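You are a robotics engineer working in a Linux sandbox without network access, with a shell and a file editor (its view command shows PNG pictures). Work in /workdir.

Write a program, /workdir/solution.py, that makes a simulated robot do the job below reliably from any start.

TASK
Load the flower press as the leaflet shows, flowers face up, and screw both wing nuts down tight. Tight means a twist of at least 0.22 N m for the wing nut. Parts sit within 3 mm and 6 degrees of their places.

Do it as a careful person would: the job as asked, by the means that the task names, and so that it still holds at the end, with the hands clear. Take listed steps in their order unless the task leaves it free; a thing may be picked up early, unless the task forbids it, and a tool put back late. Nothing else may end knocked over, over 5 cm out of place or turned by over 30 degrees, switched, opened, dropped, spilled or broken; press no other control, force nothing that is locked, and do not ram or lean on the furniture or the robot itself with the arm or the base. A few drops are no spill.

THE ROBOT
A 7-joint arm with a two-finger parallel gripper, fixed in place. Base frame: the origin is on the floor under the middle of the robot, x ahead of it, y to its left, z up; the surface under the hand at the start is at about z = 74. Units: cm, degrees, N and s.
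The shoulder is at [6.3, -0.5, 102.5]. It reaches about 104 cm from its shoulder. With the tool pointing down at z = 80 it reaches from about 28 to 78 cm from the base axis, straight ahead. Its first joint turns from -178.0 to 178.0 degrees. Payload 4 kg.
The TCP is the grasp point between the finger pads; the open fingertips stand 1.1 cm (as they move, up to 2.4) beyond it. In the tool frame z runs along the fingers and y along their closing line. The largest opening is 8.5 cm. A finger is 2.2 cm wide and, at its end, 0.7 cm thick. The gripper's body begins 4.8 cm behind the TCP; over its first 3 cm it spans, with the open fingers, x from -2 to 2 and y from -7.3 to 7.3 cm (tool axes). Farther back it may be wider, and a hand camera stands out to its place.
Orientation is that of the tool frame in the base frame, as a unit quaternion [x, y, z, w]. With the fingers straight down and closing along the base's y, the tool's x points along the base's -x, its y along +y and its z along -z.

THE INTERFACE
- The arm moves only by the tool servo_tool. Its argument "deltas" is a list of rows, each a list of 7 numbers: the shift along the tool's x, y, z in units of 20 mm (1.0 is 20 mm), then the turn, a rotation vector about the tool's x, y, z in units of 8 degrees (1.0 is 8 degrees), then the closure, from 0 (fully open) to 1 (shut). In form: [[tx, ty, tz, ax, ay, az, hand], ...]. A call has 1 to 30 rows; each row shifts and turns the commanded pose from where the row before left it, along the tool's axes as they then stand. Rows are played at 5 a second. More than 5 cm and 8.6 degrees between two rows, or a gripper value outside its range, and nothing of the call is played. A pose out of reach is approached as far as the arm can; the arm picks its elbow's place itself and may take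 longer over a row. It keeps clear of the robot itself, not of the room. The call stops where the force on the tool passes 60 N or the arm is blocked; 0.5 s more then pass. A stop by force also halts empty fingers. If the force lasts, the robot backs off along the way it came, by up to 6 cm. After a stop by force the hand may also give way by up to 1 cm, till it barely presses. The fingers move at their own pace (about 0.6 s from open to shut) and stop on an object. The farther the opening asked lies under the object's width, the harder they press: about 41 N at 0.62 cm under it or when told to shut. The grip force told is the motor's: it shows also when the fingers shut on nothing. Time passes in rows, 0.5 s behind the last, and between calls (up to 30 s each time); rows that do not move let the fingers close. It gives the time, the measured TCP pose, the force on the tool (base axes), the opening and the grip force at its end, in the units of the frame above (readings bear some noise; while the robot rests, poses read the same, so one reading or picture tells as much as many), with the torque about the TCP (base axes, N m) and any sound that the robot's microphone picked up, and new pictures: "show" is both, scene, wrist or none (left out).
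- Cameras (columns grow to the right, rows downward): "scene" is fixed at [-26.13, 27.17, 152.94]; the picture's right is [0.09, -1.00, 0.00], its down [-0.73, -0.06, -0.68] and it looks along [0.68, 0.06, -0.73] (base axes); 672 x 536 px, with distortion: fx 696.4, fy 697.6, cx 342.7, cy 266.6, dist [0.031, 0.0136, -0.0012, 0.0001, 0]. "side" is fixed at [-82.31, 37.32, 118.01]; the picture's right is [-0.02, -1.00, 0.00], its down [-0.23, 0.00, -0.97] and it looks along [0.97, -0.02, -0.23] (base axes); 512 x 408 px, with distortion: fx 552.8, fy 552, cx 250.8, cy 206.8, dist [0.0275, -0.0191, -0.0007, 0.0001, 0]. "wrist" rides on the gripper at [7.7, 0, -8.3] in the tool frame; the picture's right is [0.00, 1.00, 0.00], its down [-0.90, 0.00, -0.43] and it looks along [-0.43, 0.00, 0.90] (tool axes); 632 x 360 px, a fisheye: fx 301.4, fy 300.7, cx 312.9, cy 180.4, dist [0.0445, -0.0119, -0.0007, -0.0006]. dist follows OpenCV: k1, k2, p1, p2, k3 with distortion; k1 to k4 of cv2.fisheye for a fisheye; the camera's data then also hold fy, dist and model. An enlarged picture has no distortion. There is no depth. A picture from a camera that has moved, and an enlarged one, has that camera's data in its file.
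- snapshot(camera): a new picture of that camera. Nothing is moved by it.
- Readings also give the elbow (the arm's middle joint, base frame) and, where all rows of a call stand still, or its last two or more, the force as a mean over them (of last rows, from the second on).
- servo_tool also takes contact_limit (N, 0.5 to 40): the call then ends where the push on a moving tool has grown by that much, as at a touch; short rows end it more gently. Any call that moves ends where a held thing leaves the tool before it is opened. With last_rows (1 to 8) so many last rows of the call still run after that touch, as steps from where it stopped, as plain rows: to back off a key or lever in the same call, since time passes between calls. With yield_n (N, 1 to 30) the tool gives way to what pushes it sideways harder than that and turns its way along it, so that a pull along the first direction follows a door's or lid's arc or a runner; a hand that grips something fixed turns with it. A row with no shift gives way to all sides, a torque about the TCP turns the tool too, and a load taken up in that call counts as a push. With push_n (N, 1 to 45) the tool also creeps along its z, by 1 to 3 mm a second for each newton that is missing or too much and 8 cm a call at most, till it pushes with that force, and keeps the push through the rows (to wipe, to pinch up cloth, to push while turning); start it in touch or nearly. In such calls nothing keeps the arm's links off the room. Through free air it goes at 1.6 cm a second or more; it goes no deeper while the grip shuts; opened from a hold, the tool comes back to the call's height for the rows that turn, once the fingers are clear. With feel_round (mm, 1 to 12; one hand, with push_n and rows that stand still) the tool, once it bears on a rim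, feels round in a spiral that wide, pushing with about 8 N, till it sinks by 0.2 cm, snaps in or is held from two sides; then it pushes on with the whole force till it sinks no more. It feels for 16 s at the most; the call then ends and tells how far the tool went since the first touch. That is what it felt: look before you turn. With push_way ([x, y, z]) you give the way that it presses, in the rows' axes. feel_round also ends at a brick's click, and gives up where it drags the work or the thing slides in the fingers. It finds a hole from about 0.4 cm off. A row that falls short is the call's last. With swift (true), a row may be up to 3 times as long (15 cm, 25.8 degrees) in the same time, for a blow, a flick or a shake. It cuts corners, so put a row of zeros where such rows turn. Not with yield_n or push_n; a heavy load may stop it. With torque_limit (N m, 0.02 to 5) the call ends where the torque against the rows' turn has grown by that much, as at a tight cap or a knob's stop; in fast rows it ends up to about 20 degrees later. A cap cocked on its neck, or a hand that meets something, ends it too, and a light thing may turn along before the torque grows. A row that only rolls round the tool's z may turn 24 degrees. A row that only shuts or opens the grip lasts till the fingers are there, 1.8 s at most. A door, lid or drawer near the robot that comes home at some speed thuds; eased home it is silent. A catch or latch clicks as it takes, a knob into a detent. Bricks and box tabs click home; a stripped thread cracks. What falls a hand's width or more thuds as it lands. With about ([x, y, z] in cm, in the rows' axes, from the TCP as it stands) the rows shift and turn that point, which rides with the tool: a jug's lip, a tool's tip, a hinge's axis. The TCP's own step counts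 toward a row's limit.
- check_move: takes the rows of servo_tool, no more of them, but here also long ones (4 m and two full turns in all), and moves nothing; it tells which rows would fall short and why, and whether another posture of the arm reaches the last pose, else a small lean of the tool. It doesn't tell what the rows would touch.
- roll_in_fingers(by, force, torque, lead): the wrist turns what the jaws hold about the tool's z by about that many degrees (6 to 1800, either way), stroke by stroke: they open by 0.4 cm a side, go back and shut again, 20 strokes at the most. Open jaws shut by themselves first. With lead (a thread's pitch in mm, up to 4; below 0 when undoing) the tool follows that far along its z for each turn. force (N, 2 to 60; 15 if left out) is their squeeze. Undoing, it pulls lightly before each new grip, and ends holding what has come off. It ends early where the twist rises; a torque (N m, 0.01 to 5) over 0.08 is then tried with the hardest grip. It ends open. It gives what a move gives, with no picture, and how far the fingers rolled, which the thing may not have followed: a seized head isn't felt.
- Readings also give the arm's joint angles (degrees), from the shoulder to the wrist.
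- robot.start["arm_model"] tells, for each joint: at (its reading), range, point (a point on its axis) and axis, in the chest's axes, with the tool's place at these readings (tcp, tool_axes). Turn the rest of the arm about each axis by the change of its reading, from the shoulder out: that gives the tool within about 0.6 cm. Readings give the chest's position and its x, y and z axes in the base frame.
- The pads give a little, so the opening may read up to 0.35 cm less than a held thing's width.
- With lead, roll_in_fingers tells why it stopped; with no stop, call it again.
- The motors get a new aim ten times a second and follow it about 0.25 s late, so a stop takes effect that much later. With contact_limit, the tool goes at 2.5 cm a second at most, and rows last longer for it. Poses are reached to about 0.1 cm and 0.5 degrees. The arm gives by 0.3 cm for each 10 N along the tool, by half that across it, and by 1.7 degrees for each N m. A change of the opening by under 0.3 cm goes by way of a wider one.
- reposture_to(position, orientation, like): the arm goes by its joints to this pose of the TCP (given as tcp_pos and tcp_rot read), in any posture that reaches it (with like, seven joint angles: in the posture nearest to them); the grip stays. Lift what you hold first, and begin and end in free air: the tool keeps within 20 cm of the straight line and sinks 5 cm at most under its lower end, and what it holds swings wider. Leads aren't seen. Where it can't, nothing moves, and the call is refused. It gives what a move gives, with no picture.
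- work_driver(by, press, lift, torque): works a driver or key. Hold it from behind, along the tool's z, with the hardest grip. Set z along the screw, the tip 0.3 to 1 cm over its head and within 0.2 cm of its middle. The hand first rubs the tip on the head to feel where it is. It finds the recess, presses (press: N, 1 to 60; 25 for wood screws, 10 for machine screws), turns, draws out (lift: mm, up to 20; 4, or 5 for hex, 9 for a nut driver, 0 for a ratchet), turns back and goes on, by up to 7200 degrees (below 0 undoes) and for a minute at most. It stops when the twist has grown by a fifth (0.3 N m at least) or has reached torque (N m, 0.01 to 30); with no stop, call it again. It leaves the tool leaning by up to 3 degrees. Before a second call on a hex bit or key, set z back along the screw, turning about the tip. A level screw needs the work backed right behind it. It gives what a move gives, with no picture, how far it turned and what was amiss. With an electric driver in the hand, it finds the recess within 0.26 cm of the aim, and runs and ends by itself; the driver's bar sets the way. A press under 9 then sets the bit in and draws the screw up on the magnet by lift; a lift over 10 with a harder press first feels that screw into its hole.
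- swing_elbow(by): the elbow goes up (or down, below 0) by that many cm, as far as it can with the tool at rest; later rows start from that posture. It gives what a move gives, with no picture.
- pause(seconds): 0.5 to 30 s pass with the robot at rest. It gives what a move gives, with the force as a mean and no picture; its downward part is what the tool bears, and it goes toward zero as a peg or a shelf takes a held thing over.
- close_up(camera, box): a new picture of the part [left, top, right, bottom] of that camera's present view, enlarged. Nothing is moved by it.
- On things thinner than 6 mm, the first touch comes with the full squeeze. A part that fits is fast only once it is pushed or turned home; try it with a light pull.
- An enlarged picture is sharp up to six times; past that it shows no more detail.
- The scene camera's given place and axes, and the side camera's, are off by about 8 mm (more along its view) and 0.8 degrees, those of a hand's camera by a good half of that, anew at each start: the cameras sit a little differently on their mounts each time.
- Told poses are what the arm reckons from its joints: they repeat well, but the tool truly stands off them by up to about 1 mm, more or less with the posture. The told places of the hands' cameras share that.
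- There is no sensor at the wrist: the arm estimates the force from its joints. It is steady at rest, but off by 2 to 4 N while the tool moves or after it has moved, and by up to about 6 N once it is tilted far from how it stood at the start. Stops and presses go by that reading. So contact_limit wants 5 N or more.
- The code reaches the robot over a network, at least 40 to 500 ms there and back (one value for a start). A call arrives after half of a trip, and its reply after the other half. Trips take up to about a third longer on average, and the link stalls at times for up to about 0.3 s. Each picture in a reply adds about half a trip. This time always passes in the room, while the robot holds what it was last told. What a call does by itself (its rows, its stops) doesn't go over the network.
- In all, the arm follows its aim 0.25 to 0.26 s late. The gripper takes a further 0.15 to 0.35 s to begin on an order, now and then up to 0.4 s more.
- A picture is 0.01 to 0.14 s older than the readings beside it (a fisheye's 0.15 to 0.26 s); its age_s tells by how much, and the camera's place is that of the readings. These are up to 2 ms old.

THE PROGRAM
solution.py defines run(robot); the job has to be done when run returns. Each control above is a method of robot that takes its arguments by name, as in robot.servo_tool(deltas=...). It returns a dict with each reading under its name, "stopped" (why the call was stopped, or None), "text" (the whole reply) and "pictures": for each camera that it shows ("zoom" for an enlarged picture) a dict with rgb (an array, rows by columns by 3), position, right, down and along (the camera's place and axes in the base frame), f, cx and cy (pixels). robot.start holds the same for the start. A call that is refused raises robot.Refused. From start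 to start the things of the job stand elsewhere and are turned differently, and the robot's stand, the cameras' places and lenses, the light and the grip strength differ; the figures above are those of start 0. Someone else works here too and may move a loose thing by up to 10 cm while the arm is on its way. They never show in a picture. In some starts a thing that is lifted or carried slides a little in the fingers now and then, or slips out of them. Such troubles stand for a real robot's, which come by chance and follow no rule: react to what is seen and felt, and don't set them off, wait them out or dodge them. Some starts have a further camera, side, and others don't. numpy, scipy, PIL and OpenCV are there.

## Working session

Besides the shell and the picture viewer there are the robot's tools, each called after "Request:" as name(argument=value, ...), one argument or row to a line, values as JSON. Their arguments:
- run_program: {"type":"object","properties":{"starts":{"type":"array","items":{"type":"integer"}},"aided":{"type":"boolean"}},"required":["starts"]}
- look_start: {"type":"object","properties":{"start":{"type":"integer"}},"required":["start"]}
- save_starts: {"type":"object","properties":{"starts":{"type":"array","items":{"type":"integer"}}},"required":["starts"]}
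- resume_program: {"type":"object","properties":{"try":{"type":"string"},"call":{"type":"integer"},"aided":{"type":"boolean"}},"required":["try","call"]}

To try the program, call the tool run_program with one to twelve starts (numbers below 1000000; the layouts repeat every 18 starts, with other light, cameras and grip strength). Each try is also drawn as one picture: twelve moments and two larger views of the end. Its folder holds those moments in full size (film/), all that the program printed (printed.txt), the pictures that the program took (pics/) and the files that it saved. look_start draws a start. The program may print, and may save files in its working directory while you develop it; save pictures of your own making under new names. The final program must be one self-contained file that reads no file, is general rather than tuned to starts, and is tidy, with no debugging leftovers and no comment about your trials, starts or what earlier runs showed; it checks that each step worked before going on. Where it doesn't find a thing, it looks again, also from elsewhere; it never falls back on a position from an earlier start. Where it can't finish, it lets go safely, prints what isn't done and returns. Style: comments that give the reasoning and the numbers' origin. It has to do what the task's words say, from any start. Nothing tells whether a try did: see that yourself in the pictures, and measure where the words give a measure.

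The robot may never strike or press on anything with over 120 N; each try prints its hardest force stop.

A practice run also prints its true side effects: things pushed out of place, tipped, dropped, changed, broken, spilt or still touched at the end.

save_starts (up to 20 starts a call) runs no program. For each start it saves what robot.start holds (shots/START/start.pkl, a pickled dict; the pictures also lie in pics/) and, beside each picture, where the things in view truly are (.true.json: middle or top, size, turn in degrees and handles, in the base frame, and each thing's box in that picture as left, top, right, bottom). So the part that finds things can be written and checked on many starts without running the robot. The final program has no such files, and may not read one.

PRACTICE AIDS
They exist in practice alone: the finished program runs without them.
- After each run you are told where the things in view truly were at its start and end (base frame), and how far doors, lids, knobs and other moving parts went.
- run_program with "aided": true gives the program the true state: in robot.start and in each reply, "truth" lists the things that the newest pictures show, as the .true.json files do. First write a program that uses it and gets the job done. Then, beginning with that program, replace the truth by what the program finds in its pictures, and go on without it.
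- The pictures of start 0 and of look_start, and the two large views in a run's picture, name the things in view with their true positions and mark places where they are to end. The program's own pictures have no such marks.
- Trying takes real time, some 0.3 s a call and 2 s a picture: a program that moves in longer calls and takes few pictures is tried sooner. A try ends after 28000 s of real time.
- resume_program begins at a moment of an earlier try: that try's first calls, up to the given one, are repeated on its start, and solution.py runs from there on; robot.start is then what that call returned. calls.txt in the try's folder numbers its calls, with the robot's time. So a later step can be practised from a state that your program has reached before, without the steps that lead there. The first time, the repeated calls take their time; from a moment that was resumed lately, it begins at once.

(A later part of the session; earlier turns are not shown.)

```bash
cd /workdir; cat src/e_arm.py src/f_planning.py
```

```text
# ---------------------------------------------------------------- the arm

class Setback(Exception):
    """A step did not work; it may at another try."""


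# A picture that shows nothing of what is expected may also leave a sum or a fit without a solution.
TROUBLES = (Setback, ValueError, ArithmeticError, IndexError, cv2.error)


class Arm:
    """Moves the tool to poses and takes close-ups with the hand camera."""
    STILL = [np.zeros(6)] * 3  # the arm creeps on for half a second, and a picture is 0.25 s older than its pose

    def __init__(self, robot):
        self.robot, self.reading = robot, robot.start
        self.lens = robot.start["pictures"]["wrist"]
        self.mount, self.white = NOMINAL_MOUNT, np.ones(3)
        self.told_mount, self.told_room = NOMINAL_MOUNT, np.eye(4)  # they turn a picture's data into the tool's pose
        self.asked_gap = OPEN
        model = robot.start["arm_model"]
        points = np.array(model["point"] + [model["tcp"]]) + robot.start["chest position"]
        self.shoulder = np.append(points[0, :2], points[1, 2])
        self.upper_arm, self.forearm, self.hand = (np.linalg.norm(points[i + 2] - points[i]) for i in (1, 3, 5))

    @property
    def tool(self):
        return pose(Rotation.from_quat(self.reading["tcp_rot"]).as_matrix(), self.reading["tcp_pos"])

    @property
    def gap(self):
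        return self.reading["finger_gap"]

    @property
    def gripping(self):
        """Empty fingers read under 0.7 N, unless they have shut on each other."""
        return self.reading["grip_force"] > 1 and self.gap > 0.12

    def posture(self, place, fingers):
        """With the elbow up: the tool's pose when the wrist is not rolled, and the forearm's axes."""
        out = place - self.hand * fingers - self.shoulder
        reach, sideways = np.linalg.norm(out), unit(np.cross(EZ, out))
        lift = np.arccos(np.clip((self.upper_arm ** 2 + reach ** 2 - self.forearm ** 2)
                                 / (2 * self.upper_arm * reach), -1, 1))
        along = unit(out - self.upper_arm * apply(turn(sideways, -np.degrees(lift)), unit(out)))
        forearm = pose(np.column_stack([np.cross(along, sideways), -sideways, along]))
        return shift(*place) @ least_turn(along, fingers) @ forearm, forearm

    def roll(self, tool):
        """What the wrist's two rolling joints make together at this pose, clockwise about the tool's z."""
        return heading((inverse(self.posture(tool[:3, 3], tool[:3, 2])[0]) @ tool)[:3, 0])

    def drawn_in(self, tool):
        """The pose, shifted on the level as far as the elbow needs: it sets the wrist 24.3 to 73.5 cm out."""
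        out = tool[:3, 3] - self.hand * tool[:3, 2] - self.shoulder
        limits = np.sqrt(np.maximum(np.array([25.6, self.upper_arm + self.forearm - 1.3]) ** 2 - out[2] ** 2, 18 ** 2))
        return shift(*unit(out[:2]) * np.clip(np.linalg.norm(out[:2]), *limits) - out[:2]) @ tool

    def at_height(self, tool, z):
        return self.drawn_in(shift(z=z - tool[2, 3]) @ tool)

    def reaches(self, tool, roll=150):
        """Whether the pose leaves room in the elbow, in the wrist's bend (up to 117) and in its roll (175)."""
        if distance(self.drawn_in(tool), tool) > 1e-6:
            return False
        fingers = tool[:3, 2] @ self.posture(tool[:3, 3], tool[:3, 2])[1][:3, :3]
        bend, both = angle_between(fingers, EZ), self.roll(tool)
        first = wrap(heading(fingers), 180) if bend > 10 else 0  # the first of the two sets the way of the bend
        return bend < 108 and abs(both) < roll and abs(both - first) < roll

    def path(self, start, end, stride):
        """Poses along a straight line, eased at both ends, that roll the way round that the last joint can."""
        swing = Rotation.from_matrix(least_turn(start[:3, 2], end[:3, 2])[:3, :3]).as_rotvec()
        rolls = self.roll(start), self.roll(end)
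        shares, poses = np.linspace(0, 1, 21), []

        def between(share):
            place = start[:3, 3] + share * (end[:3, 3] - start[:3, 3])
            fingers = Rotation.from_rotvec(share * swing).apply(start[:3, 2])
            tool = self.posture(place, fingers)[0] @ turn(EZ, rolls[0] + share * (rolls[1] - rolls[0]))
            return self.drawn_in(tool) if 0.001 < share < 0.999 and distance(start, end) > 6 else tool

        steps = np.array([row_between(between(a), between(b)) for a, b in zip(shares, shares[1:])])
        rows = np.maximum(np.linalg.norm(steps[:, :3], axis=1) * 2 / stride, np.linalg.norm(steps[:, 3:], axis=1))
        rows = np.append(0, np.cumsum(rows + 1e-9))
        count = int(np.ceil(rows[-1])) + (rows[-1] > 2)
        lengths = np.array([0.5] + [1] * (count - 2) + [0.5] if count > 2 else [1] * count)
        for done in np.cumsum(lengths) / lengths.sum():
            poses.append(between(np.interp(done * rows[-1], rows, shares)))
        return poses

    def ask(self, control, **arguments):
        try:
            return getattr(self.robot, control)(**arguments)
        except self.robot.Refused as refusal:
            raise Setback(f"the robot refused a call ({refusal})") from refusal

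    def play(self, rows, **options):
        """Plays rows of six numbers with the grip as it is asked; says whether they were cut short."""
        closure = float(np.clip(1 - self.asked_gap / OPEN, 0, 1))
        rows = [[*map(float, row), closure] for row in rows]
        for first in range(0, len(rows), 30):
            self.reading = self.ask("servo_tool", deltas=rows[first:first + 30], **options)
            if self.reading["stopped"]:
                return True
        return False

    def follow(self, poses, **options):
        poses = [self.tool, *poses]
        return self.play([row_between(a, b) for a, b in zip(poses, poses[1:])] + self.STILL, **options)

    def go(self, *targets, stride=4.5):
        """Through free air, by way of these poses."""
        poses = [self.tool]
        for target in targets:
            poses += self.path(poses[-1], target, stride)
        self.follow(poses[1:])
        if distance(self.tool, targets[-1]) > 1 or angle_between(self.tool[:3, 0], targets[-1][:3, 0]) > 3:
            raise Setback(f"the arm stopped short ({self.reading['stopped']})")

    def stand_up(self):
        """Takes the posture that this class reckons with, if the elbow is out to the side or the wrist bent backward.

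        The tool may swing widely as the posture changes, so it first rises over the leaflet's top.
        """
        for aside, (out, up) in itertools.product((0, 20, -20), ((38, 8), (30, 12), (46, 4))):
            if abs(self.reading["joint angles"][2]) > 50 or self.reading["joint angles"][5] < 0:
                way = heading(self.tool[:3, 3] - self.shoulder) + aside
                tool = pointing_down(self.shoulder + apply(turn(EZ, way), (out, 0, up)), way)
                if self.tool[2, 3] < self.shoulder[2] - 3:
                    start, way_up = self.tool, tool[:3, 3] - self.tool[:3, 3]
                    self.follow([shift(*share * way_up) @ start for share in np.linspace(0.05, 1, 20)])
                with contextlib.suppress(Setback):
                    self.reading = self.ask("reposture_to", position=tool[:3, 3].tolist(),
                                            orientation=Rotation.from_matrix(tool[:3, :3]).as_quat().tolist(),
                                            like=[way, 15, 0, 85, 0, 80, 0])

    def creep(self, target, stride=0.4, limit=7):
        """Slowly to the target, or to a touch on the way; says whether it touched."""
        return self.follow(self.path(self.tool, target, stride), contact_limit=limit)

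    def settle(self, target, within=0.04, tries=6):
        """The joints stick and slip by about 1 mm at the tool, so what is missing is asked for again.

        It ends at a touch. In free air the force's reading wanders by up to 4.3 N.
        """
        before = np.array(self.reading["contact_force"])
        for _ in range(tries):
            missing = row_between(self.tool, target)
            there = np.linalg.norm(self.tool[:2, 3] - target[:2, 3]) < within and np.abs(missing).max() < 0.05
            if there or np.linalg.norm(self.reading["contact_force"] - before) > 4.5:
                return
            self.play([0.7 * missing] + self.STILL[1:])

    def roll_by(self, degrees, step=22.5, **options):
        """Turns the tool about its own z, clockwise; says whether that was cut short."""
        count = int(np.ceil(abs(degrees) / step + 1e-9))
        return self.play([[0, 0, 0, 0, 0, degrees / count / 8]] * count, **options)

    def grip(self, gap):
        self.asked_gap = gap
        self.play([np.zeros(6)])

    def look(self, point, radius):
        """A close-up of a ball of this radius round the point."""
        local = apply(inverse(self.tool @ self.mount), point)
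        lens = np.array([[self.lens["f"], 0, self.lens["cx"]], [0, self.lens["fy"], self.lens["cy"]], [0, 0, 1]])
        pixel = cv2.fisheye.projectPoints(local[None, None], np.zeros(3), np.zeros(3), lens,
                                          np.asarray(self.lens["dist"], float))[0].ravel()
        size = np.array(self.lens["rgb"].shape[1::-1])
        half = max(40, self.lens["f"] * np.arctan(radius / np.linalg.norm(local)))
        pixel = np.clip(pixel, 0, size)
        corners = np.clip([pixel - half, pixel + half], 0, size)
        picture = self.ask("close_up", camera="wrist", box=corners.ravel().astype(int).tolist())["pictures"]["zoom"]
        return self.view({**picture, "tcp_pos": self.reading["tcp_pos"]})

    def view(self, picture):
        """A close-up as a View, with the camera's mount and colour cast as they are known by now."""
        tool = inverse(self.told_room) @ told_camera(picture) @ inverse(self.told_mount)
        view = View({**picture, "rgb": picture["rgb"] / self.white}, tool @ self.mount, tool,
                    [solid.placed(tool) for solid in finger_solids(self.gap) + hand_solids(self.gap)[:4]])
        view.picture = picture
        return view

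    def match_readings(self, views):
        """Makes the pictures' data agree with the tool's readings; returns the views anew.

        They differ by a shift that stays in the room and by one that rides with the tool, of up to 5 mm. Views
        straight down with several headings tell the two apart; what is vertical is taken to ride with the tool.
        """
        ways = np.vstack([np.hstack([np.eye(3, 2), view.tool[:3, :3]]) for view in views])
        misses = np.concatenate([view.tool[:3, 3] - view.picture["tcp_pos"] for view in views])
        shifts = np.linalg.lstsq(ways, misses, rcond=None)[0]
        self.told_room, self.told_mount = self.told_room @ shift(*shifts[:2]), shift(*shifts[2:]) @ self.told_mount
        return [self.view(view.picture) for view in views]


def row_between(a, b):
    """The step from pose a to pose b in servo_tool's units: 2 cm and 8 degrees."""
    step = inverse(a) @ b
    return np.append(step[:3, 3] / 2, np.degrees(Rotation.from_matrix(step[:3, :3]).as_rotvec()) / 8)


# ---------------------------------------------------------------- keeping clear, and choosing a grasp

class Part:
    def __init__(self, name, at):
        self.name, self.at, self.shape = name, at, SHAPES[name]

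    @property
    def middle(self):
        return apply(self.at, self.shape.middle)

    @property
    def solids(self):
        return [solid.placed(self.at) for solid in self.shape.solids]


@functools.lru_cache(maxsize=None)
def hand_points(*gaps):
    """Points on the fingers' ends (close together) and on the rest of the hand, at each of these openings."""
    return (np.vstack([solid.skin(0.25) for gap in gaps for solid in finger_solids(gap)]),
            np.vstack([solid.skin(1.0) for solid in hand_solids(max(gaps)) + hand_solids(min(gaps))[:2]]))


class Ground:
    """How high things stand over each millimetre of the board and of the table round it."""
    CELL, HALF = 0.1, 50

    def __init__(self, board, solids):
        self.to_board, self.maps = inverse(board), {}
        self.heights = np.full((round(2 * self.HALF / self.CELL) + 1,) * 2, -BOARD_THICK, np.float32)
        for solid in solids:
            solid = solid.placed(self.to_board)
            (left, right), (top, bottom) = self.cells(np.array([solid.corners.min(axis=0), solid.corners.max(axis=0)]))
            columns, rows = np.meshgrid(np.arange(left, right + 1), np.arange(top, bottom + 1))
            feet = raised(np.column_stack([columns.ravel(), rows.ravel()]) * self.CELL - self.HALF, 0)
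            enter, leave = solid.crossing(feet, feet + EZ)
            self.heights[rows, columns] = np.maximum(self.heights[rows, columns],
                                                     np.where(enter < leave, leave, -np.inf).reshape(rows.shape))

    def cells(self, points):
        return np.clip(np.rint((points[:, :2] + self.HALF) / self.CELL).astype(int), 0, len(self.heights) - 1).T

    def lifts(self, at, points, berth):
        """How far each point, set at this pose, must rise to be over all that stands within berth cm of it."""
        if berth not in self.maps:
            size = 2 * round(berth / self.CELL) + 1
            self.maps[berth] = cv2.dilate(self.heights, cv2.getStructuringElement(cv2.MORPH_ELLIPSE, (size, size)))
        points = apply(self.to_board @ at, points)
        columns, rows = self.cells(points)
        return self.maps[berth][rows, columns] - points[:, 2]

    def lift(self, at, points, berth):
        return float(self.lifts(at, points, berth).max())

    def hand_lift(self, tool, *gaps):
        """The fingers' ends may come within 1 mm of things; the rest of the hand, less well known, within 4."""
        fingers, rest = hand_points(*gaps)
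        return max(self.lift(tool, fingers, 0.1), self.lift(tool, rest, 0.4) + 0.4)


class Hold:
    """A part in the hand: its pose in the tool frame, its width there, and the opening that frees it."""

    def __init__(self, name, at, width, opening):
        self.name, self.at, self.width, self.opening, self.shape = name, at, width, opening, SHAPES[name]

    def tool(self, at):
        """The tool's pose that puts the part at this one."""
        return at @ inverse(self.at)

    def lift(self, ground, at):
        return ground.hand_lift(self.tool(at), self.width, self.opening)

    def resting(self, lean):
        """The part's attitude when it is set upright but for so many degrees, by which the hand leans less."""
        return turn(unit(np.cross(self.at[2, :3], -EZ)), lean)

    def lean_left(self):
        """The least tilt at which the part gets near a flat surface before the hand does; None if it would topple.

        A nut falls back on its foot from 45 degrees, and a ring from 67; the limits leave 20 degrees of that.
        """
        fingers, rest = hand_points(self.width, self.opening)
        for lean in range(0, 25 if self.name == "wing nut" else 49, 8):
            tool, foot = self.tool(self.resting(lean)), apply(self.resting(lean), self.shape.corners)[:, 2].min()
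            lowest = min(apply(tool, fingers)[:, 2].min(), apply(tool, rest)[:, 2].min() - 0.9)
            if lowest > foot - self.drop and angle_between(tool[:3, 2], -EZ) < 56:
                return lean
        return None

    @property
    def drop(self):
        """From how high the part may be let go: a nut must not bounce over."""
        return 0.3 if self.name == "wing nut" else 0.7


def jaws(part):
    """The ways to take a part, in its frame.

    Each is (closing direction, width, where the pads bear: that line's middle and half its height, how far the
    fingertips should pass that middle, a cost).
    """
    name, up = part.name, part.at[2, :3]
    if name == "wing nut":
        ways = [(EY, 2 * HUB_RADIUS, 0.4 * EZ, 0.4, 0.25, 0), (EX, WING_SPAN, 1.35 * EZ, 0.24, 0.8, 0.9)]
        if abs(up[2]) < 0.3 and 0.1 < abs(up[0]) < 0.45:
            # On its side, with one wing raised, it is taken on the level; the lower wing's edge has to be passed.
            ways.append((unit(np.cross(up, EZ)), np.abs(up[:2]) @ (WING_THICK, WING_SPAN),
                         1.35 * EZ - (abs(up[0]) * WING_SPAN - WING_THICK) / 2 * up, 0.24, 0.3, 0.9))
        return ways
    half = THICKNESS[name] / 2
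    if name in PLATES:
        # Taking it off its middle, or askew, brings a far plate within reach. Askew, it is narrower between the
        # pads, and its lower edge is the one that the fingertips have to pass.
        closings = {skew: apply(turn(EX, skew), EY) for skew in range(-28, 29, 4)}
        places = (0, -1.6, 1.6, -3.2, 3.2, -4.8, 4.8, -6.4, 6.4)
        ways = [(way, np.abs(way) @ (0, 5, 2 * half),
                 apply(shift(x, 0, half) @ turn(EX, skew), -2.5 * abs(way[2]) * EZ),
                 half, half + 0.4, abs(x) / 6 + abs(skew) / 8) for x in places for skew, way in closings.items()]
        # One that stands on a long edge is pinched at the other.
        return ways + [(EZ, 2 * half, np.array([x, 2.5 * np.sign(up[1]), half]), 0, 1.2, abs(x) / 6 + 1)
                       for x in places if abs(up[1]) > 0.75]
    ways = [(apply(turn(EZ, angle), EX), 2 * RING_RADIUS, half * EZ, half, 0.3 if name == "buffer" else 0.35, 0)
            for angle in range(0, 180, 15)]
    return ways + [(EZ, 2 * half, half * EZ, 0, 0.55, 1.5)]


def attitudes(part, closing):
    """Tool axes that close along this direction of the part: square to the part, and leaning in steps."""
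    for y in (part.at[:3, :3] @ closing, -part.at[:3, :3] @ closing):
        if abs(y[2]) < 0.65:
            down, square = (unit(way - (way @ y) * y) for way in (-EZ, -part.at[:3, 2]))
            for z in [square] + [apply(turn(y, lean), down) for lean in range(-56, 57, 7)]:
                if z @ down > 0.4:
                    yield pose(np.column_stack([np.cross(y, z), y, z]))


def pad_places(name, line, axis, depth):
    """Where the middle of the gripped line may lie on the pads, as (cost, way off their middle, way from their end).

    line and the part's axis are given in the tool's axes.
    """
    depths = np.arange(depth, 0.17 if name == "washer" else -0.2, -0.05)
    for aside, deep in itertools.product((0, -0.35, 0.35, -0.7, 0.7, -0.85, 0.85, -0.95, 0.95), depths):
        # How well the pads cover the line: a point of it counts in full from 3 mm inside their edge.
        cover = np.clip(np.minimum(deep - line[:, 2], 1.1 - np.abs(line[:, 0] + aside)) / 0.3, 0, 1).mean()
        if cover > 0.15:
            yield 2 * (1 - cover) + abs(aside) + depth - deep, aside, deep
    # The pads' ends ride up on a washer that lies flat, but their corners catch it if they lean by 35 degrees
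    # or more. With the camera uppermost it is then in full view.
    if name == "washer" and 0.55 < axis[0] < 0.7:
        yield 5.3 - 6 * axis[0], 0.06 * axis[0] - 1.1, -0.06 * axis[2]


def choose_grasp(part, arm, ground, next_step):
    """The best Hold on the part that the arm reaches and that keeps the hand clear, with the tool's pose; or None.

    next_step(hold) tells what it costs to go on from that hold; it is never below 0.
    """
    options = []
    for closing, width, middle, half, depth, cost in jaws(part):
        for attitude in attitudes(part, closing):
            tool = shift(*apply(part.at, middle)) @ attitude
            if arm.reaches(tool @ shift(z=-2)):
                cost_here = (cost + (angle_between(tool[:3, 2], -EZ) / 45) ** 2 + (arm.roll(tool) / 300) ** 2
                             + angle_between(tool[:3, 2], -part.at[:3, 2]) / 200
                             + angle_between(tool[:3, 0], arm.tool[:3, 0]) / 1000)
                options.append((cost_here, tool, width, np.outer(np.linspace(-half, half, 5), part.at[:3, 2]), depth))
    best, best_cost = None, np.inf
    for cost, centred, width, line, depth in sorted(options, key=lambda option: option[0]):
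        if cost >= best_cost:
            break
        places = pad_places(part.name, line @ centred[:3, :3], part.at[:3, 2] @ centred[:3, :3], depth)
        shifts = [(extra + (spare < 1) / 2, aside, deep, spare)
                  for extra, aside, deep in places for spare in (1.1, 0.6)]
        room = {}  # how deep the fingers can go at each place and opening, as far as is known
        for extra, aside, deep, spare in sorted(shifts):
            if cost + extra >= best_cost:
                break
            if deep > room.get((aside, spare), np.inf):
                continue
            tool, gaps = centred @ shift(-aside, 0, deep - fingertip(width)), (width, width + spare)
            lift = ground.hand_lift(tool, *gaps)
            if lift > -0.02:
                room[aside, spare] = deep - lift
                continue
            if arm.reaches(tool) and ground.hand_lift(tool @ shift(z=-3), *gaps) < 0:
                extra += 0.4 * (ground.hand_lift(tool, width + spare + 1) > 0)  # room behind the fingers is better
                # The fingertips are rounded, so a shallow grip uses up the room that is left under them.
                tool = tool @ shift(z=float(np.clip(0.3 - deep, 0, 0.15)))
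                hold = Hold(part.name, inverse(tool) @ part.at, *gaps)
                if hold.at[2, 2] > 0 and part.name in ("buffer", "washer"):  # either face of a ring may be its top
                    part_flipped = shift(z=THICKNESS[part.name]) @ turn(EX, 180)
                    hold.at = hold.at @ part_flipped
                total = cost + extra + next_step(hold)
                if total < best_cost:
                    best, best_cost = (hold, tool), total
            break
    return best
```

```bash
cd /workdir; sed -n 1,300p src/g_job.py
```

```text
# ---------------------------------------------------------------- the job

# The leaflet's steps 2 to 12, as (part, its place along the press).
STEPS = [(name, 0) for name in ("felt pad", "yellow card", "felt pad", "blue card", "felt pad", "pink card",
                                "felt pad", "lid")]
STEPS += [(name, x) for name in SMALL for x in (-STUD_X, STUD_X)]
# Hand camera views that cover the board, as the tool's x, y and heading on it, 23 cm up. Each column of
# risers is seen with three headings and from four places, which the camera's calibration needs.
SURVEY = [(-17, -6, 180), (-19, -9, 90), (-11, -6, 0), (17, -6, 0), (19, -9, 90), (11, -6, 180), (0, -7, 90)]
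TRIES = 9           # for each step: three rounds of the three survey places
UNLIKE = 0.33       # how far glare and shade can put a plate's looks off those in LOOKS
CLEAR_HEIGHT = 15   # the TCP's height over the board at which the fingertips are 6 cm over the studs
STACK_TOP = BASE_THICK + sum(THICKNESS.get(name, 0) for name, x in STEPS if x >= 0)  # the washers' upper faces
CLEAR_OF_WINGS = WING_SPAN + 1.1  # the opening at which the fingers can roll round a nut
FIRST_ROLL = -155   # a nut is set on with the wrist wound back, 20 short of its limit, for a long first stroke
# The task asks for 0.22 N m. The arm reckons the twist from its joints and may be off by 0.15 N m.
STOP_TWIST = 0.4
# How far under its width each part is gripped; 0.62 gives the full 41 N. Cards buckle, so they get the least.
SQUEEZE = {"felt pad": 0.25, "yellow card": 0.2, "blue card": 0.2, "pink card": 0.2, "lid": 0.35, "buffer": 0.6,
           "washer": 0.6, "wing nut": 1.3}
LIGHT_SQUEEZE = 0.45
# Rubber sticks on a stud's chamfer if it is 1 mm off, and one view can be wrong by that much, most of all along the
# tool's x. So after two misses the aim is shifted by these steps.
AIMS = [(0, 0), (0, 0), (-0.1, 0), (0.1, 0), (0, -0.1), (0, 0.1)]


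class Job:
    def __init__(self, robot):
        self.robot, self.arm = robot, Arm(robot)
        self.board = self.press = self.held = self.in_work = None
        self.loose, self.fitted = [], []
        self.lost = []   # parts that have to be found anew, as they were last known
        self.tried = []  # the tool's poses in the tries at the present step

    # ------------------------------------------------------------ getting about

    def solids(self, without=None):
        return ([solid.placed(self.board) for solid in BOARD] + [solid.placed(self.press) for solid in PRESS]
                + [solid for part in self.loose + self.fitted if part is not without for solid in part.solids])

    def ground(self, without=None):
        return Ground(self.board, self.solids(without))

    def travel(self, target):
        """To the target in a straight line if that keeps 2 cm off everything, else up, across and down."""
        arm, ground, points = self.arm, self.ground(), np.vstack(hand_points(round(self.arm.gap, 1)))
        lifts = [(tool[2, 3], ground.lift(tool, points, 2) + 1.5) for tool in arm.path(arm.tool, target, 1.5)]
        height = max([z + lift for z, lift in lifts if lift > 0], default=0)
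        arm.go(*[arm.at_height(end, height) for end in (arm.tool, target) if end[2, 3] < height], target)

    def carry(self, *targets):
        """Takes the held part by way of these poses. It rises no sooner than it must, so that it cannot fall far."""
        arm, hold, ground = self.arm, self.held, self.ground()
        points = np.vstack([*hand_points(hold.width), *(apply(hold.at, solid.skin(1)) for solid in hold.shape.solids)])
        line = [arm.tool]
        for target in targets:
            line += arm.path(line[-1], target, 2.5)
        # Things lie up to 1.9 cm high, and may have been moved. What is known is passed with 1.2 cm to spare.
        heights = [tool[2, 3] + max(ground.lift(tool, points, 2) + 1.2,
                                    self.board[2, 3] + 2.3 - apply(tool, points)[:, 2].min()) for tool in line]
        heights = maximum_filter1d(heights, 3)
        heights = np.minimum(np.maximum.accumulate(heights), np.maximum.accumulate(heights[::-1])[::-1])
        arm.go(*[arm.at_height(tool, height) for tool, height in zip(line, heights)], targets[-1], stride=3)

    def look(self, point, radius, without=None):
        """A close-up that knows what else may hide the things round the point."""
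        view = self.arm.look(point, radius)
        line = np.linspace(point, view.eye, 12)
        view.screens += [solid.placed(shift(z=-0.1)) for solid in self.solids(without)
                         if (line @ solid.normals.T - solid.offsets).max(axis=1).min() < radius]
        return view

    def views_of(self, point, radius, without=None, attempt=0):
        """Two close-ups of a ball round the point, from 7 cm apart; a later attempt takes them from elsewhere."""
        arm, ground, solids = self.arm, self.ground(), self.solids(without)
        outward = unit(np.cross(point - arm.shoulder, EZ))
        ball = point + raised(circle(1, corners=6), 0.2)
        options = []
        for lean, way in itertools.product((0, 12, 24, 36), range(0, 360, 30)):
            centred = shift(*point) @ turn(outward, lean) @ pointing_down((0, 0, 0), heading(self.board[:3, 0]) + way)
            pair = [centred @ shift(-3.5, y, -5 - radius) for y in (-3.5, 3.5)]
            if all(arm.reaches(tool, 135) and ground.hand_lift(tool, OPEN) < -1 for tool in pair):
                hidden = sum(solid.hides(ball, (tool @ arm.mount)[:3, 3]).mean() for tool in pair for solid in solids)
                options.append((lean / 12 + 4 * hidden + angle_between(centred[:3, 0], arm.tool[:3, 0]) / 120, pair))
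        if not options:
            raise Setback("a place is out of the hand camera's reach")
        views = []
        for tool in sorted(options, key=lambda option: option[0])[3 * attempt % len(options)][1]:
            self.travel(tool)
            views.append(self.look(point, radius, without))
        return views

    # ------------------------------------------------------------ finding things

    def find_board(self):
        """Roughly, from the plates that a fixed camera shows; if need be with the arm out of its way."""
        pictures = self.robot.start["pictures"]
        for aside in (-25, 50, None):
            for camera in [name for name in ("scene", "side") if name in pictures]:
                view = undistorted(pictures[camera])
                z = TABLE_TOP + BOARD_THICK
                middle = view.on_level(view.centre, z + 1.1) if camera == "scene" else (*self.arm.tool[:2, 3], z + 1.1)
                with contextlib.suppress(Setback):
                    return self.place_board(find_plates(view, level(middle), 55), z)
            if aside:
                self.arm.go(turn(EZ, aside) @ self.arm.tool)
                pictures = {"scene": self.arm.ask("snapshot", camera="scene")["pictures"]["scene"]}
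        raise Setback("the board with the press is not in sight")

    def place_board(self, plates, z):
        board, count = board_from_plates(plates, z)
        if count < 4:
            raise Setback("too few plates lie as the board holds them")
        self.board = self.press = board

    def wide_views(self, attempt=0):
        """The board from above; a later attempt sees it from other places."""
        self.arm.grip(OPEN)
        places = SURVEY if apply(inverse(self.board), self.arm.tool[:3, 3])[0] < 0 else SURVEY[::-1]
        dx, dy = [(0, 0), (4, -4), (-4, 3)][attempt % 3]
        views = []
        for x, y, way in places:
            self.travel(self.arm.drawn_in(self.board @ pointing_down((x + dx, y + dy, 23), way)))
            views.append(self.arm.look(apply(self.arm.tool, (0, 0, 22)), 30))
        return views

    def calibrate(self, attempt):
        """Finds the hand camera's true mount and colour cast and the board's exact place; returns the views."""
        arm = self.arm
        arm.stand_up()
        views = arm.match_readings(self.wide_views(attempt))
        plates = self.plates_in(views)
        self.place_board([seen[0][1] for seen in plates], self.board[2, 3])
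        plates = [seen for seen in plates if len(seen) > 1]
        mount, miss = solve_mount(plates)
        if miss > 0.6:
            raise Setback("the hand camera's views do not agree")
        # Turning the hand cannot tell the camera's place along the tool, but the fingertips in the picture do.
        arm.mount = mount
        arm.grip(6.0)
        view = arm.look(apply(arm.tool, (1, 0, 1)), 5)
        view.screens = []
        for z in np.arange(-1.6, 1.7, 0.2):  # going out along the plain pads, the first edge is their end
            at, share = fit(fingertip_shape(arm.gap), view.tool @ shift(z=z), [view], 0.2, [0, 0, 1, 0, 0, 0])
            if share > 0.8:
                break
        else:
            raise Setback("the fingertips do not show clearly")
        arm.grip(OPEN)
        arm.mount = inverse(at) @ view.tool @ mount
        # Half of the plates are grey felt, and the others' colours lie to both sides of that.
        red, blue = np.median([self.looks(seen)[:2] for seen in plates], axis=0)
        arm.white = arm.white * np.exp([red, 0, -blue])
        return [arm.view(view.picture) for view in views]

    def on_press(self, place):
        return np.abs(apply(inverse(self.press), place)[:2] / (8, 3)).max() < 1

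    def on_leaflet(self, place):
        """What seems to lie there is one of the leaflet's drawings."""
        x, y, _ = apply(inverse(self.board), place)
        return abs(x) < 24 and y > LEAFLET_Y

    def plates_in(self, views):
        """The sightings of all loose plates."""
        return [seen for seen in sight_plates(views, self.board @ shift(0, -5, RISER_HEIGHT + 0.3), 40)
                if not self.on_press(seen[0][1][:3, 3]) and not self.on_leaflet(seen[0][1][:3, 3])]

    @staticmethod
    def looks(seen):
        """A plate's colours in its darkest view, as glare bleaches them, and its pattern."""
        return np.append(min((looks for _, _, looks in seen), key=lambda looks: looks[0])[1:3],
                         np.mean([looks[3] for _, _, looks in seen]))

    def unlike(self, seen, name):
        return np.linalg.norm(self.looks(seen) - LOOKS[name])

    def wanted(self, names):
        """One entry for each part with one of these names that is not in the press yet."""
        return [name for name, _ in STEPS[len(self.fitted):] if name in names]

    def note_plates(self, views):
        """Notes the plates that lie flat and free, sharing out the names by their looks."""
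        def fitted_as(name, seen):
            return best_of(fit_plate(name, face @ shift(z=-THICKNESS[name]), views, 0.4) for _, face, _ in seen)

        # A table's edge can pass for a plate in one view. In four it meets under 0.6 of the edges, a plate over 0.8.
        plates = [seen for seen in self.plates_in(views)
                  if any(fitted_as(name, seen)[1] > 0.7 for name in ("felt pad", "lid"))]
        names = self.wanted(PLATES)
        unlike = np.array([[self.unlike(seen, name) for name in names] for seen in plates])
        for row, column in zip(*linear_sum_assignment(unlike.reshape(-1, len(names)) ** 2)):
            at, share = fitted_as(names[column], plates[row])
            if share > 0.55 and unlike[row, column] < UNLIKE:
                self.loose.append(Part(names[column], at))

    def check_plates(self, views):
        """Forgets the loose plates that are no longer where they were, and follows those that were only nudged."""
        for part in [part for part in self.loose if part.name in PLATES]:
            at, share = fit_plate(part.name, part.at, views, 0.6)
            if share > 0.7:
                part.at = at
            elif share < 0.3:  # with more than that it is rather covered than gone
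                self.loose.remove(part)

    def note_fallen(self, views, name, place):
        """Finds a plate that has slipped or been shifted, most likely near this place; it may lean on something."""
        others = [part for part in self.loose if part.name in PLATES]
        known = [part.at @ shift(z=THICKNESS[part.name]) for part in others] + [self.seat(0)]

        def is_new(face):
            """It is neither a known plate nor a layer of the stack."""
            x, y, z = apply(inverse(self.seat(0)), face[:3, 3])
            if np.hypot(x, y) < 2 and z < 0:
                return False
            return all(distance(face, other) > 0.6 or abs(face[:3, 0] @ other[:3, 0]) < 0.99 for other in known)

        def judged(face, doubt):
            at, share = fit_plate(name, face @ shift(z=-THICKNESS[name]), views, 0.3)
            return at, (share - doubt) * is_new(at @ shift(z=THICKNESS[name]))

        near = find_fallen(views, name, level((*place[:2], self.board[2, 3]), heading(self.board[:3, 0])), others)
        fits = [judged(face, 0.015 * rank) for rank, face in enumerate(filter(is_new, near))]
        # One that lies flat shows anywhere on the board. It may be another that was shifted, so it counts for less.
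        sought = [other for other in PLATES if self.missing(other)]
        for seen in self.plates_in(views):
            if self.unlike(seen, name) <= min(UNLIKE, *(self.unlike(seen, other) for other in sought)):
                fits += [judged(face, 0.2) for _, face, _ in seen if is_new(face)]
        at, share = best_of(fits + [(None, 0)])
        if share < 0.45:
            raise Setback(f"the {name} is not in sight")
        self.loose.append(Part(name, at if at[:3, 0] @ self.board[:3, 0] > 0 else at @ turn(EZ, 180)))
        return self.loose[-1]

    def missing(self, name):
        """How many parts of this name are still wanted and not known to lie anywhere."""
        return len(self.wanted([name])) - sum(part.name == name for part in self.loose)

    def note_small(self, views, name, attempt):
        """Looks closely for the missing parts of this name: where they were last, and where the views suggest."""
        def is_new(place, apart):
            twins = [part for part in self.loose + self.fitted if part.name == name]
            return all(np.linalg.norm(place - part.middle) > apart for part in twins)

        count = self.missing(name)
        if not count:
            return
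        last = [part.middle for part in self.lost if part.name == name][::-1][:2]
        last = [place + (self.ground().lift(np.eye(4), [place], 0) + 0.5) * EZ for place in last]
        # A part that has slipped from the fingers may lie on the stack as well as on the board.
        low = [place for place in find_small(views, name, self.board @ shift(0, -5, 0.6), 40)
               if not self.on_press(place) and not self.on_leaflet(place) and is_new(place, 1.5)]
        high = [place for place in find_small(views, name, self.seat(0) @ shift(z=0.6), 10)
                if self.on_press(place) and is_new(place, 1.2)]
        for place in last[:count] + low[:count] + high[:1] + low[count:count + 2] + last[1:]:
            if self.missing(name) and is_new(place, 1):
                with contextlib.suppress(Setback):
                    part = self.inspect(name, place, attempt)
                    if is_new(part.middle, 0.4) and not (name == "wing nut" and self.on_stud(part.at)):
                        self.loose.append(part)

    def inspect(self, name, place, attempt=0):
        """The small part that lies near this place. Glare may spoil a pair of views, so it is tried from two sides."""
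        def from_side(side):
            views = self.views_of(place, 3.5, attempt=side)
            if name != "washer":
                return Part(name, best_pose(views, name, poses_by_silhouette(views, name, place)))
            others = [part.middle for part in self.loose + self.fitted if part.name in RINGS]
            return Part(name, best_pose(views, name, poses_of_washer(views, place, self.ground(), others)))

        try:
            return from_side(attempt)
        except Setback:
            return from_side(attempt + 1)

    def prepare(self, attempt):
        self.loose = []
        views = self.calibrate(attempt)
        self.note_plates(views)
        if self.loose:
            plates = [part.at for part in self.loose]
            self.place_board(plates, np.median([at[2, 3] for at in plates]) - RISER_HEIGHT)
        self.find_studs(attempt)
        for name in SMALL:
            self.note_small(views, name, attempt)

    def find_studs(self, attempt):
        views = self.views_of(apply(self.press, (0, 0, STUD_TOP - 2)), 8.5, attempt=attempt)
        for view in views:
            view.screens = view.screens[:8]
        at = search(STUDS, self.press, views[0], [0.4, 0.4, 0, 0, 0, 2], 0.06)
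        at, share = fit(STUDS, at, views, 0.12, [1, 1, 0.02, 0, 0, 5])
        if share < 0.5:
            raise Setback("the studs do not show clearly")
        self.press = at

    # ------------------------------------------------------------ moving a part
```

```bash
cd /workdir; sed -n 300,565p src/g_job.py
```

```text
    def seat(self, x):
        """Where the next part comes to rest at this place along the press."""
        under = [THICKNESS.get(name, 0) for name, place in STEPS[:len(self.fitted)] if place in (0, x)]
        return self.press @ shift(x, 0, BASE_THICK + sum(under))

    def release_pose(self, hold, seat, ground):
        """The pose at which the held part is let go on the studs, or None if the hand cannot bring it there.

        A nut is set on the stud's tip. Other parts go down till the fingertips are just over the stack.
        """
        arm, tip = self.arm, self.press[2, 3] + STUD_TOP
        if angle_between(hold.at[:3, 2], -EZ) > {"wing nut": 8, "buffer": 30, "washer": 53}.get(hold.name, 45):
            return None
        if hold.name == "wing nut":
            at = shift(z=tip - seat[2, 3]) @ seat
            return at @ turn(EZ, arm.roll(hold.tool(at)) - FIRST_ROLL)
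        options = [seat] if hold.name in PLATES else [seat @ turn(EZ, way) for way in range(0, 360, 20)]
        for at in sorted(options, key=lambda at: angle_between(hold.tool(at)[:3, 0], arm.tool[:3, 0])):
            at = shift(z=max(0.0, hold.lift(ground, at)) + 0.1) @ at
            if at[2, 3] < tip - 0.3 and all(arm.reaches(shift(z=z) @ hold.tool(at), 140) for z in (0, 6)):
                return at
        return None

    def take(self, part, seat):
        arm, ground = self.arm, self.ground(without=part)
        # The part's own height is known better than the board's, so what it lies on is set to meet it.
        sunk = ground.lift(part.at, part.shape.corners, 0)
        if abs(sunk) < 0.2:
            ground.to_board = shift(z=sunk) @ ground.to_board

        def next_step(hold):
            tool = hold.tool(part.at)
            cost = 1.5 * sum(distance(tool, other) < 1.2 and angle_between(tool[:3, 1], other[:3, 1]) < 6
                             for other in self.tried)
            if self.release_pose(hold, seat, ground) is not None:
                return cost
            lean = hold.lean_left()
            return cost + (10 if lean is None else 1.5 + lean / 16)

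        grasp = choose_grasp(part, arm, ground, next_step)
        if grasp is None:
            raise Setback(f"there was no room to take the {part.name}")
        hold, tool = grasp
        self.tried.append(hold.tool(part.at))
        arm.grip(hold.opening)
        self.travel(tool @ shift(z=-3))
        view = self.look(part.middle, part.shape.radius + 1, without=part)
        at, share = best_of(fit(part.shape, at, [view], 0.2, [1, 1, 1, 5, 5, 5 * (part.name not in RINGS)])
                            for at in (part.at, search(part.shape, part.at, view, [0.3, 0.3, 0.3, 0, 0, 0], 0.07)))
        # On its riser a plate meets 0.94 of its edges or more, and still 0.7 if it has been slid along.
        if share < (0.8 if part.name in PLATES and len(self.tried) == 1 else SEEN):
            raise Setback(f"the {part.name} is no longer where it was")
        tool, part.at = levelled(at) @ inverse(part.at) @ tool, levelled(at)
        if arm.creep(tool @ shift(z=-0.15)):
            raise Setback(f"the fingers met something on the way to the {part.name}")
        # A toppled nut's wings lie so low that the fingertips have to graze the ground. It is held by its edges
        # only, and would spring from a hard grip.
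        toppled = part.name == "wing nut" and tilt_of(part.at) > 75
        arm.settle(shift(z=-0.1 * toppled) @ tool)
        arm.grip(hold.width - (LIGHT_SQUEEZE if toppled else SQUEEZE[part.name]))
        if not arm.gripping or abs(arm.gap - hold.width) > 0.5:
            raise Setback(f"the fingers did not close on the {part.name}")
        error = inverse(arm.tool) @ tool
        hold.at = shift(error[0, 3], 0, error[2, 3]) @ hold.at
        self.loose.remove(part)
        self.held = hold
        self.lift_off()

    def lift_off(self):
        """Lifts the part just taken. A plate that hangs on a stud is levelled first, or it would lift the press."""
        arm, hold = self.arm, self.held
        at, ways = arm.tool @ hold.at, []
        for x, stud in itertools.product((-STUD_X, STUD_X), repeat=2):
            hole = apply(at, (x, 0, 0))
            if hold.name in PLATES and np.linalg.norm((hole - self.seat(stud)[:3, 3])[:2]) < 0.5:
                top = apply(at, hold.shape.corners)[:, 2].max()
                ways = [hold.tool(level((*hole[:2], top), heading(at[:3, 0])) @ shift(-x))]
        arm.go(*ways, shift(z=3 if ways else 1.5) @ (ways or [arm.tool])[0], stride=1)
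        if not arm.gripping:
            raise Setback(f"the {hold.name} has slipped from the fingers")

    def look_in_hand(self):
        """Finds the held part anew, as it may have slid or swung between the pads; returns the view."""
        arm, hold = self.arm, self.held
        if not arm.gripping:
            raise Setback(f"the {hold.name} has slipped from the fingers")
        plate, at = hold.name in PLATES, arm.tool @ hold.at
        if hold.name in RINGS:  # like the other parts, it then has its y along the closing line
            at = at @ turn(EZ, heading(hold.at[1, :3]) - 90)
        view = arm.look(apply(at, hold.shape.middle) - (0 if plate else 0.8 * EZ), 9 if plate else 3.4)
        closing = np.eye(3)[np.abs(arm.tool[:3, 1] @ at[:3, :3]).argmax()]
        spread = [1, 1, 1, *20 * closing + 4] * np.append(np.ones(5), hold.name not in RINGS)

        def within_pads(poses):
            """A small part's middle is at most half its height off the pads; what looks alike beyond is another."""
            x, _, z = moved(inverse(view.tool) @ poses, [hold.shape.middle])[:, 0].T
            off = np.hypot(np.maximum(np.abs(x) - 1.1, 0), np.maximum(z - fingertip(arm.gap), 0))
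            return plate | (off < hold.shape.middle[2] + 0.4)

        fits = [fit(hold.shape, at, [view], 0.2, spread)]
        if fits[0][1] < 0.8:
            swings = [closing * step * (4 if plate else 12) for step in range(-6, 7)]
            for swing in swings + [EZ * spin for spin in (-30, -15, 15, 30) if hold.name == "wing nut"]:
                near = search(hold.shape, at @ nudged(hold.shape, [0, 0, 0, *swing])[0], view,
                              [*1.5 * (1 - closing), 0, 0, 0], 0.1, within_pads)
                near, share = fit(hold.shape, near, [view], 0.2, spread)
                # A washer swung by 70 degrees has the same outline again, so the smaller swing is preferred.
                fits.append((near, share - 0.002 * angle_between(near[:3, 2], at[:3, 2])))
        found, share = best_of(fits)
        if share < SEEN - 0.1:
            raise Setback(f"the {hold.name} does not show in the hand")
        hold.at = inverse(view.tool) @ found
        return view

    def sight_stud(self, tool, x):
        """From this pose, drawn back till the camera sees past the held part, finds both that and the stud anew."""
        arm, hold = self.arm, self.held
        tip = apply(self.press, raised(circle(0.6, (x, 0), 8), STUD_TOP))
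        for _ in range(10):
            eye = (tool @ arm.mount)[:3, 3]
            if not any(solid.placed(tool @ hold.at).hides(tip, eye).any() for solid in hold.shape.solids):
                break
            tool = shift(*-0.3 * unit(tool[:3, 0] * (1, 1, 0))) @ tool
        self.carry(tool)
        view = self.look_in_hand()
        view.screens += [solid.placed(view.tool @ hold.at) for solid in hold.shape.solids]
        stud = search(STUD, self.press @ shift(x), view, [0.2, 0.2, 0, 0, 0, 0], 0.03)
        stud, share = fit(STUD, stud, [view], 0.06, [1, 1, 0, 0, 0, 0])
        if share > 0.5:
            self.press = stud @ shift(-x)

    def thread_on(self, x):
        """Brings the held part down over the stud or studs; says whether the hand could hold it that way."""
        arm, hold, plate = self.arm, self.held, self.held.name in PLATES
        for aim in AIMS:
            end = self.release_pose(hold, self.seat(x), self.ground())
            if end is None:
                return False

            def tool_at(height):
                """The tool's pose that has the part's underside so far over the studs' tips."""
                return hold.tool(shift(z=self.press[2, 3] + STUD_TOP + height - end[2, 3]) @ end)

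            planned = hold.at
            if plate:
                # It comes over the studs end first: a plate that falls on them sideways may turn over.
                along = apply(inverse(self.press), (arm.tool @ hold.at)[:3, 3])[0]
                in_line = arm.drawn_in(shift(*np.sign(along) * 17 * self.press[:3, 0]) @ tool_at(-3))
                self.carry(*([in_line] if abs(along) > 12 else []), tool_at(1.3))
                self.look_in_hand()
            else:
                self.sight_stud(tool_at(1.5), x)
            if angle_between(hold.at[:3, 2], planned[:3, 2]) > 5:  # it has swung, so the hand leans and looks again
                continue
            end = self.release_pose(hold, self.seat(x), self.ground())
            if end is None:
                return False
            end = shift(*apply(turn(EZ, heading(arm.tool[:3, 0])), (*aim, 0))) @ end
            arm.go(tool_at(0.3), stride=1)
            arm.settle(tool_at(0.25))
            if self.start_nut(x) if hold.name == "wing nut" else self.slide_down(end):
                return True
            arm.go(shift(z=2) @ arm.tool, stride=1)
        raise Setback(f"the {hold.name} does not go onto the studs")

    def slide_down(self, end):
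        """Lowers the held part over the studs' tips and on to its end pose; says whether it went on."""
        arm, hold, before = self.arm, self.held, self.held.at
        rest = max(0.0, self.press[2, 3] + STUD_TOP - 1 - end[2, 3])
        # A part that misses a stud is stopped by it, or gives way in the fingers; 1 cm down that shows.
        if arm.creep(hold.tool(shift(z=rest) @ end), stride=0.2, limit=6):
            return False
        self.look_in_hand()
        gave = apply(hold.at, hold.shape.middle) - apply(before, hold.shape.middle)
        swung = angle_between(hold.at[:3, 2], before[:3, 2])
        if np.linalg.norm(gave) > 0.35 or swung > (2.5 if hold.name in PLATES else 9):
            return False
        hold.at = before
        if rest:
            arm.creep(hold.tool(end))
        return True

    def let_go(self, rise=3):
        """Opens and rises; returns the part as it was left."""
        hold, self.held = self.held, None
        part = self.in_work = Part(hold.name, self.arm.tool @ hold.at)
        self.arm.grip(hold.opening)
        if rise:
            self.arm.go(shift(z=rise) @ self.arm.tool, stride=1.5)
        return part

    def lay_down(self):
        """Sets the held part on a free place, upright if the hand can turn it so far, to take it anew."""
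        arm, hold, ground = self.arm, self.held, self.ground()
        if hold.name in PLATES:  # let go at a slant on a riser's edge, it tips down onto the riser
            ways, support = [hold.resting(lean) for lean in range(0, 49, 8)], raised(rectangle(*RISER), 0)
            places = [self.board @ level((x, y, RISER_HEIGHT), way) for x, y in RISERS for way in (0, 180)]
        else:
            lean = hold.lean_left()
            if lean is None:
                # It stays as it hangs under upright fingers, closing toward the robot: the hand can then lean
                # along the board, where it has the most room.
                ways = [pointing_down((0, 0, 0), way) @ pose(hold.at[:3, :3]) for way in (0, 180)]
            else:
                ways = [turn(EZ, way) @ hold.resting(lean) for way in range(0, 360, 30)]
            support = hold.shape.corners
            places = [self.board @ shift(x, y) for x in range(-12, 13, 2) for y in range(-18, 3, 2)]
        room = hold.shape.corners * (1, 1, 0) if hold.name in PLATES else np.zeros((1, 3))
        options = []
        for place in places:
            if ground.lift(place, room, 0.8 if hold.name in PLATES else 2.8) < 0.1:
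                for way in ways:
                    at = place @ shift(z=0.05 - apply(way, support)[:, 2].min()) @ way
                    rise, tool = max(0.0, hold.lift(ground, at)), hold.tool(at)
                    if rise < hold.drop + 0.1 and arm.reaches(tool, 135) and arm.reaches(shift(z=6) @ tool, 135):
                        cost = (distance(place, self.board @ shift(y=-13)) / 20 + abs(arm.roll(tool)) / 150 + 3 * rise
                                + tilt_of(way) / 5 + angle_between(place[:3, 0], self.board[:3, 0]) / 60)
                        options.append((cost, shift(z=rise) @ tool, place))
        if not options:
            raise Setback(f"no free place for the {hold.name}")
        _, tool, place = min(options, key=lambda option: option[0])
        self.carry(shift(z=2) @ tool)
        if not arm.creep(tool):
            arm.settle(tool)
        part = self.let_go(0)
        arm.go(arm.drawn_in(arm.tool @ shift(z=-3)), stride=1)  # along the fingers, as one may be under the part
        if hold.name in PLATES:
            part.at = place
        return part

    def look_at_seat(self, x, radius, attempt):
        """A close-up from over the press; a later attempt has the light from another side."""
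        arm = self.arm
        arm.grip(OPEN)
        way = heading(arm.tool[:3, 0]) if attempt == 0 else heading(self.press[:3, 0]) + 90 * attempt
        for way in (way, way + 90, way + 180):
            over = pointing_down(apply(self.press, (x, 0, STUD_TOP + 7)), way) @ shift(-2)
            if arm.reaches(over, 160):
                break
        self.travel(over)
        return arm.look(apply(self.press, (x, 0, STUD_TOP - 1.5)), radius)

    def check_seated(self, name, x, attempt):
        """The pose of the plate or ring, if it lies on its seat."""
        seat, plate = self.seat(x), name in PLATES
        view = self.look_at_seat(x, 9 if plate else 3, attempt)
        if plate:
            press, share = fit(STUDS, self.press, [view], 0.15, [1, 1, 0, 0, 0, 5])
            if share > 0.5:
                self.press, seat = press, press @ inverse(self.press) @ seat
        at, share = fit(SHAPES[name], seat, [view], 0.15, [1, 1, 0.3, 1, 1, 5 * plate])
        # The part under it has the same outline, so the colour on top has to be the right one as well.
        face = at @ shift(z=THICKNESS[name])
        if plate:
            under = self.fitted[-1].name if self.fitted else "lid"  # the base is of the lid's wood
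            # After a slip it may lean on the studs and cover one side only, so each side is then judged by itself.
            looks = np.array([plate_looks(view, face, sides)[1:] for sides in ([[-1], [1]] if attempt else [[-1, 1]])])
            right = all(np.linalg.norm(looks - LOOKS[name], axis=1) < np.linalg.norm(looks - LOOKS[under], axis=1))
            right &= name == "lid" or (looks[:, 2].min() > 0.02) == (name != "felt pad")  # glare spares the flowers
        else:
            redness = np.median(sample(tint(view, "buffer"), view.project(apply(face, raised(circle(0.65), 0)))[None]))
            right = (redness > 0.25) == (name == "buffer")
        if share < 0.65 or distance(at, seat) > 0.3 or at[2, 3] < seat[2, 3] - 0.16 or tilt_of(at) > 2.5 or not right:
            raise Setback(f"the {name} does not lie on its seat")
        return seat
```

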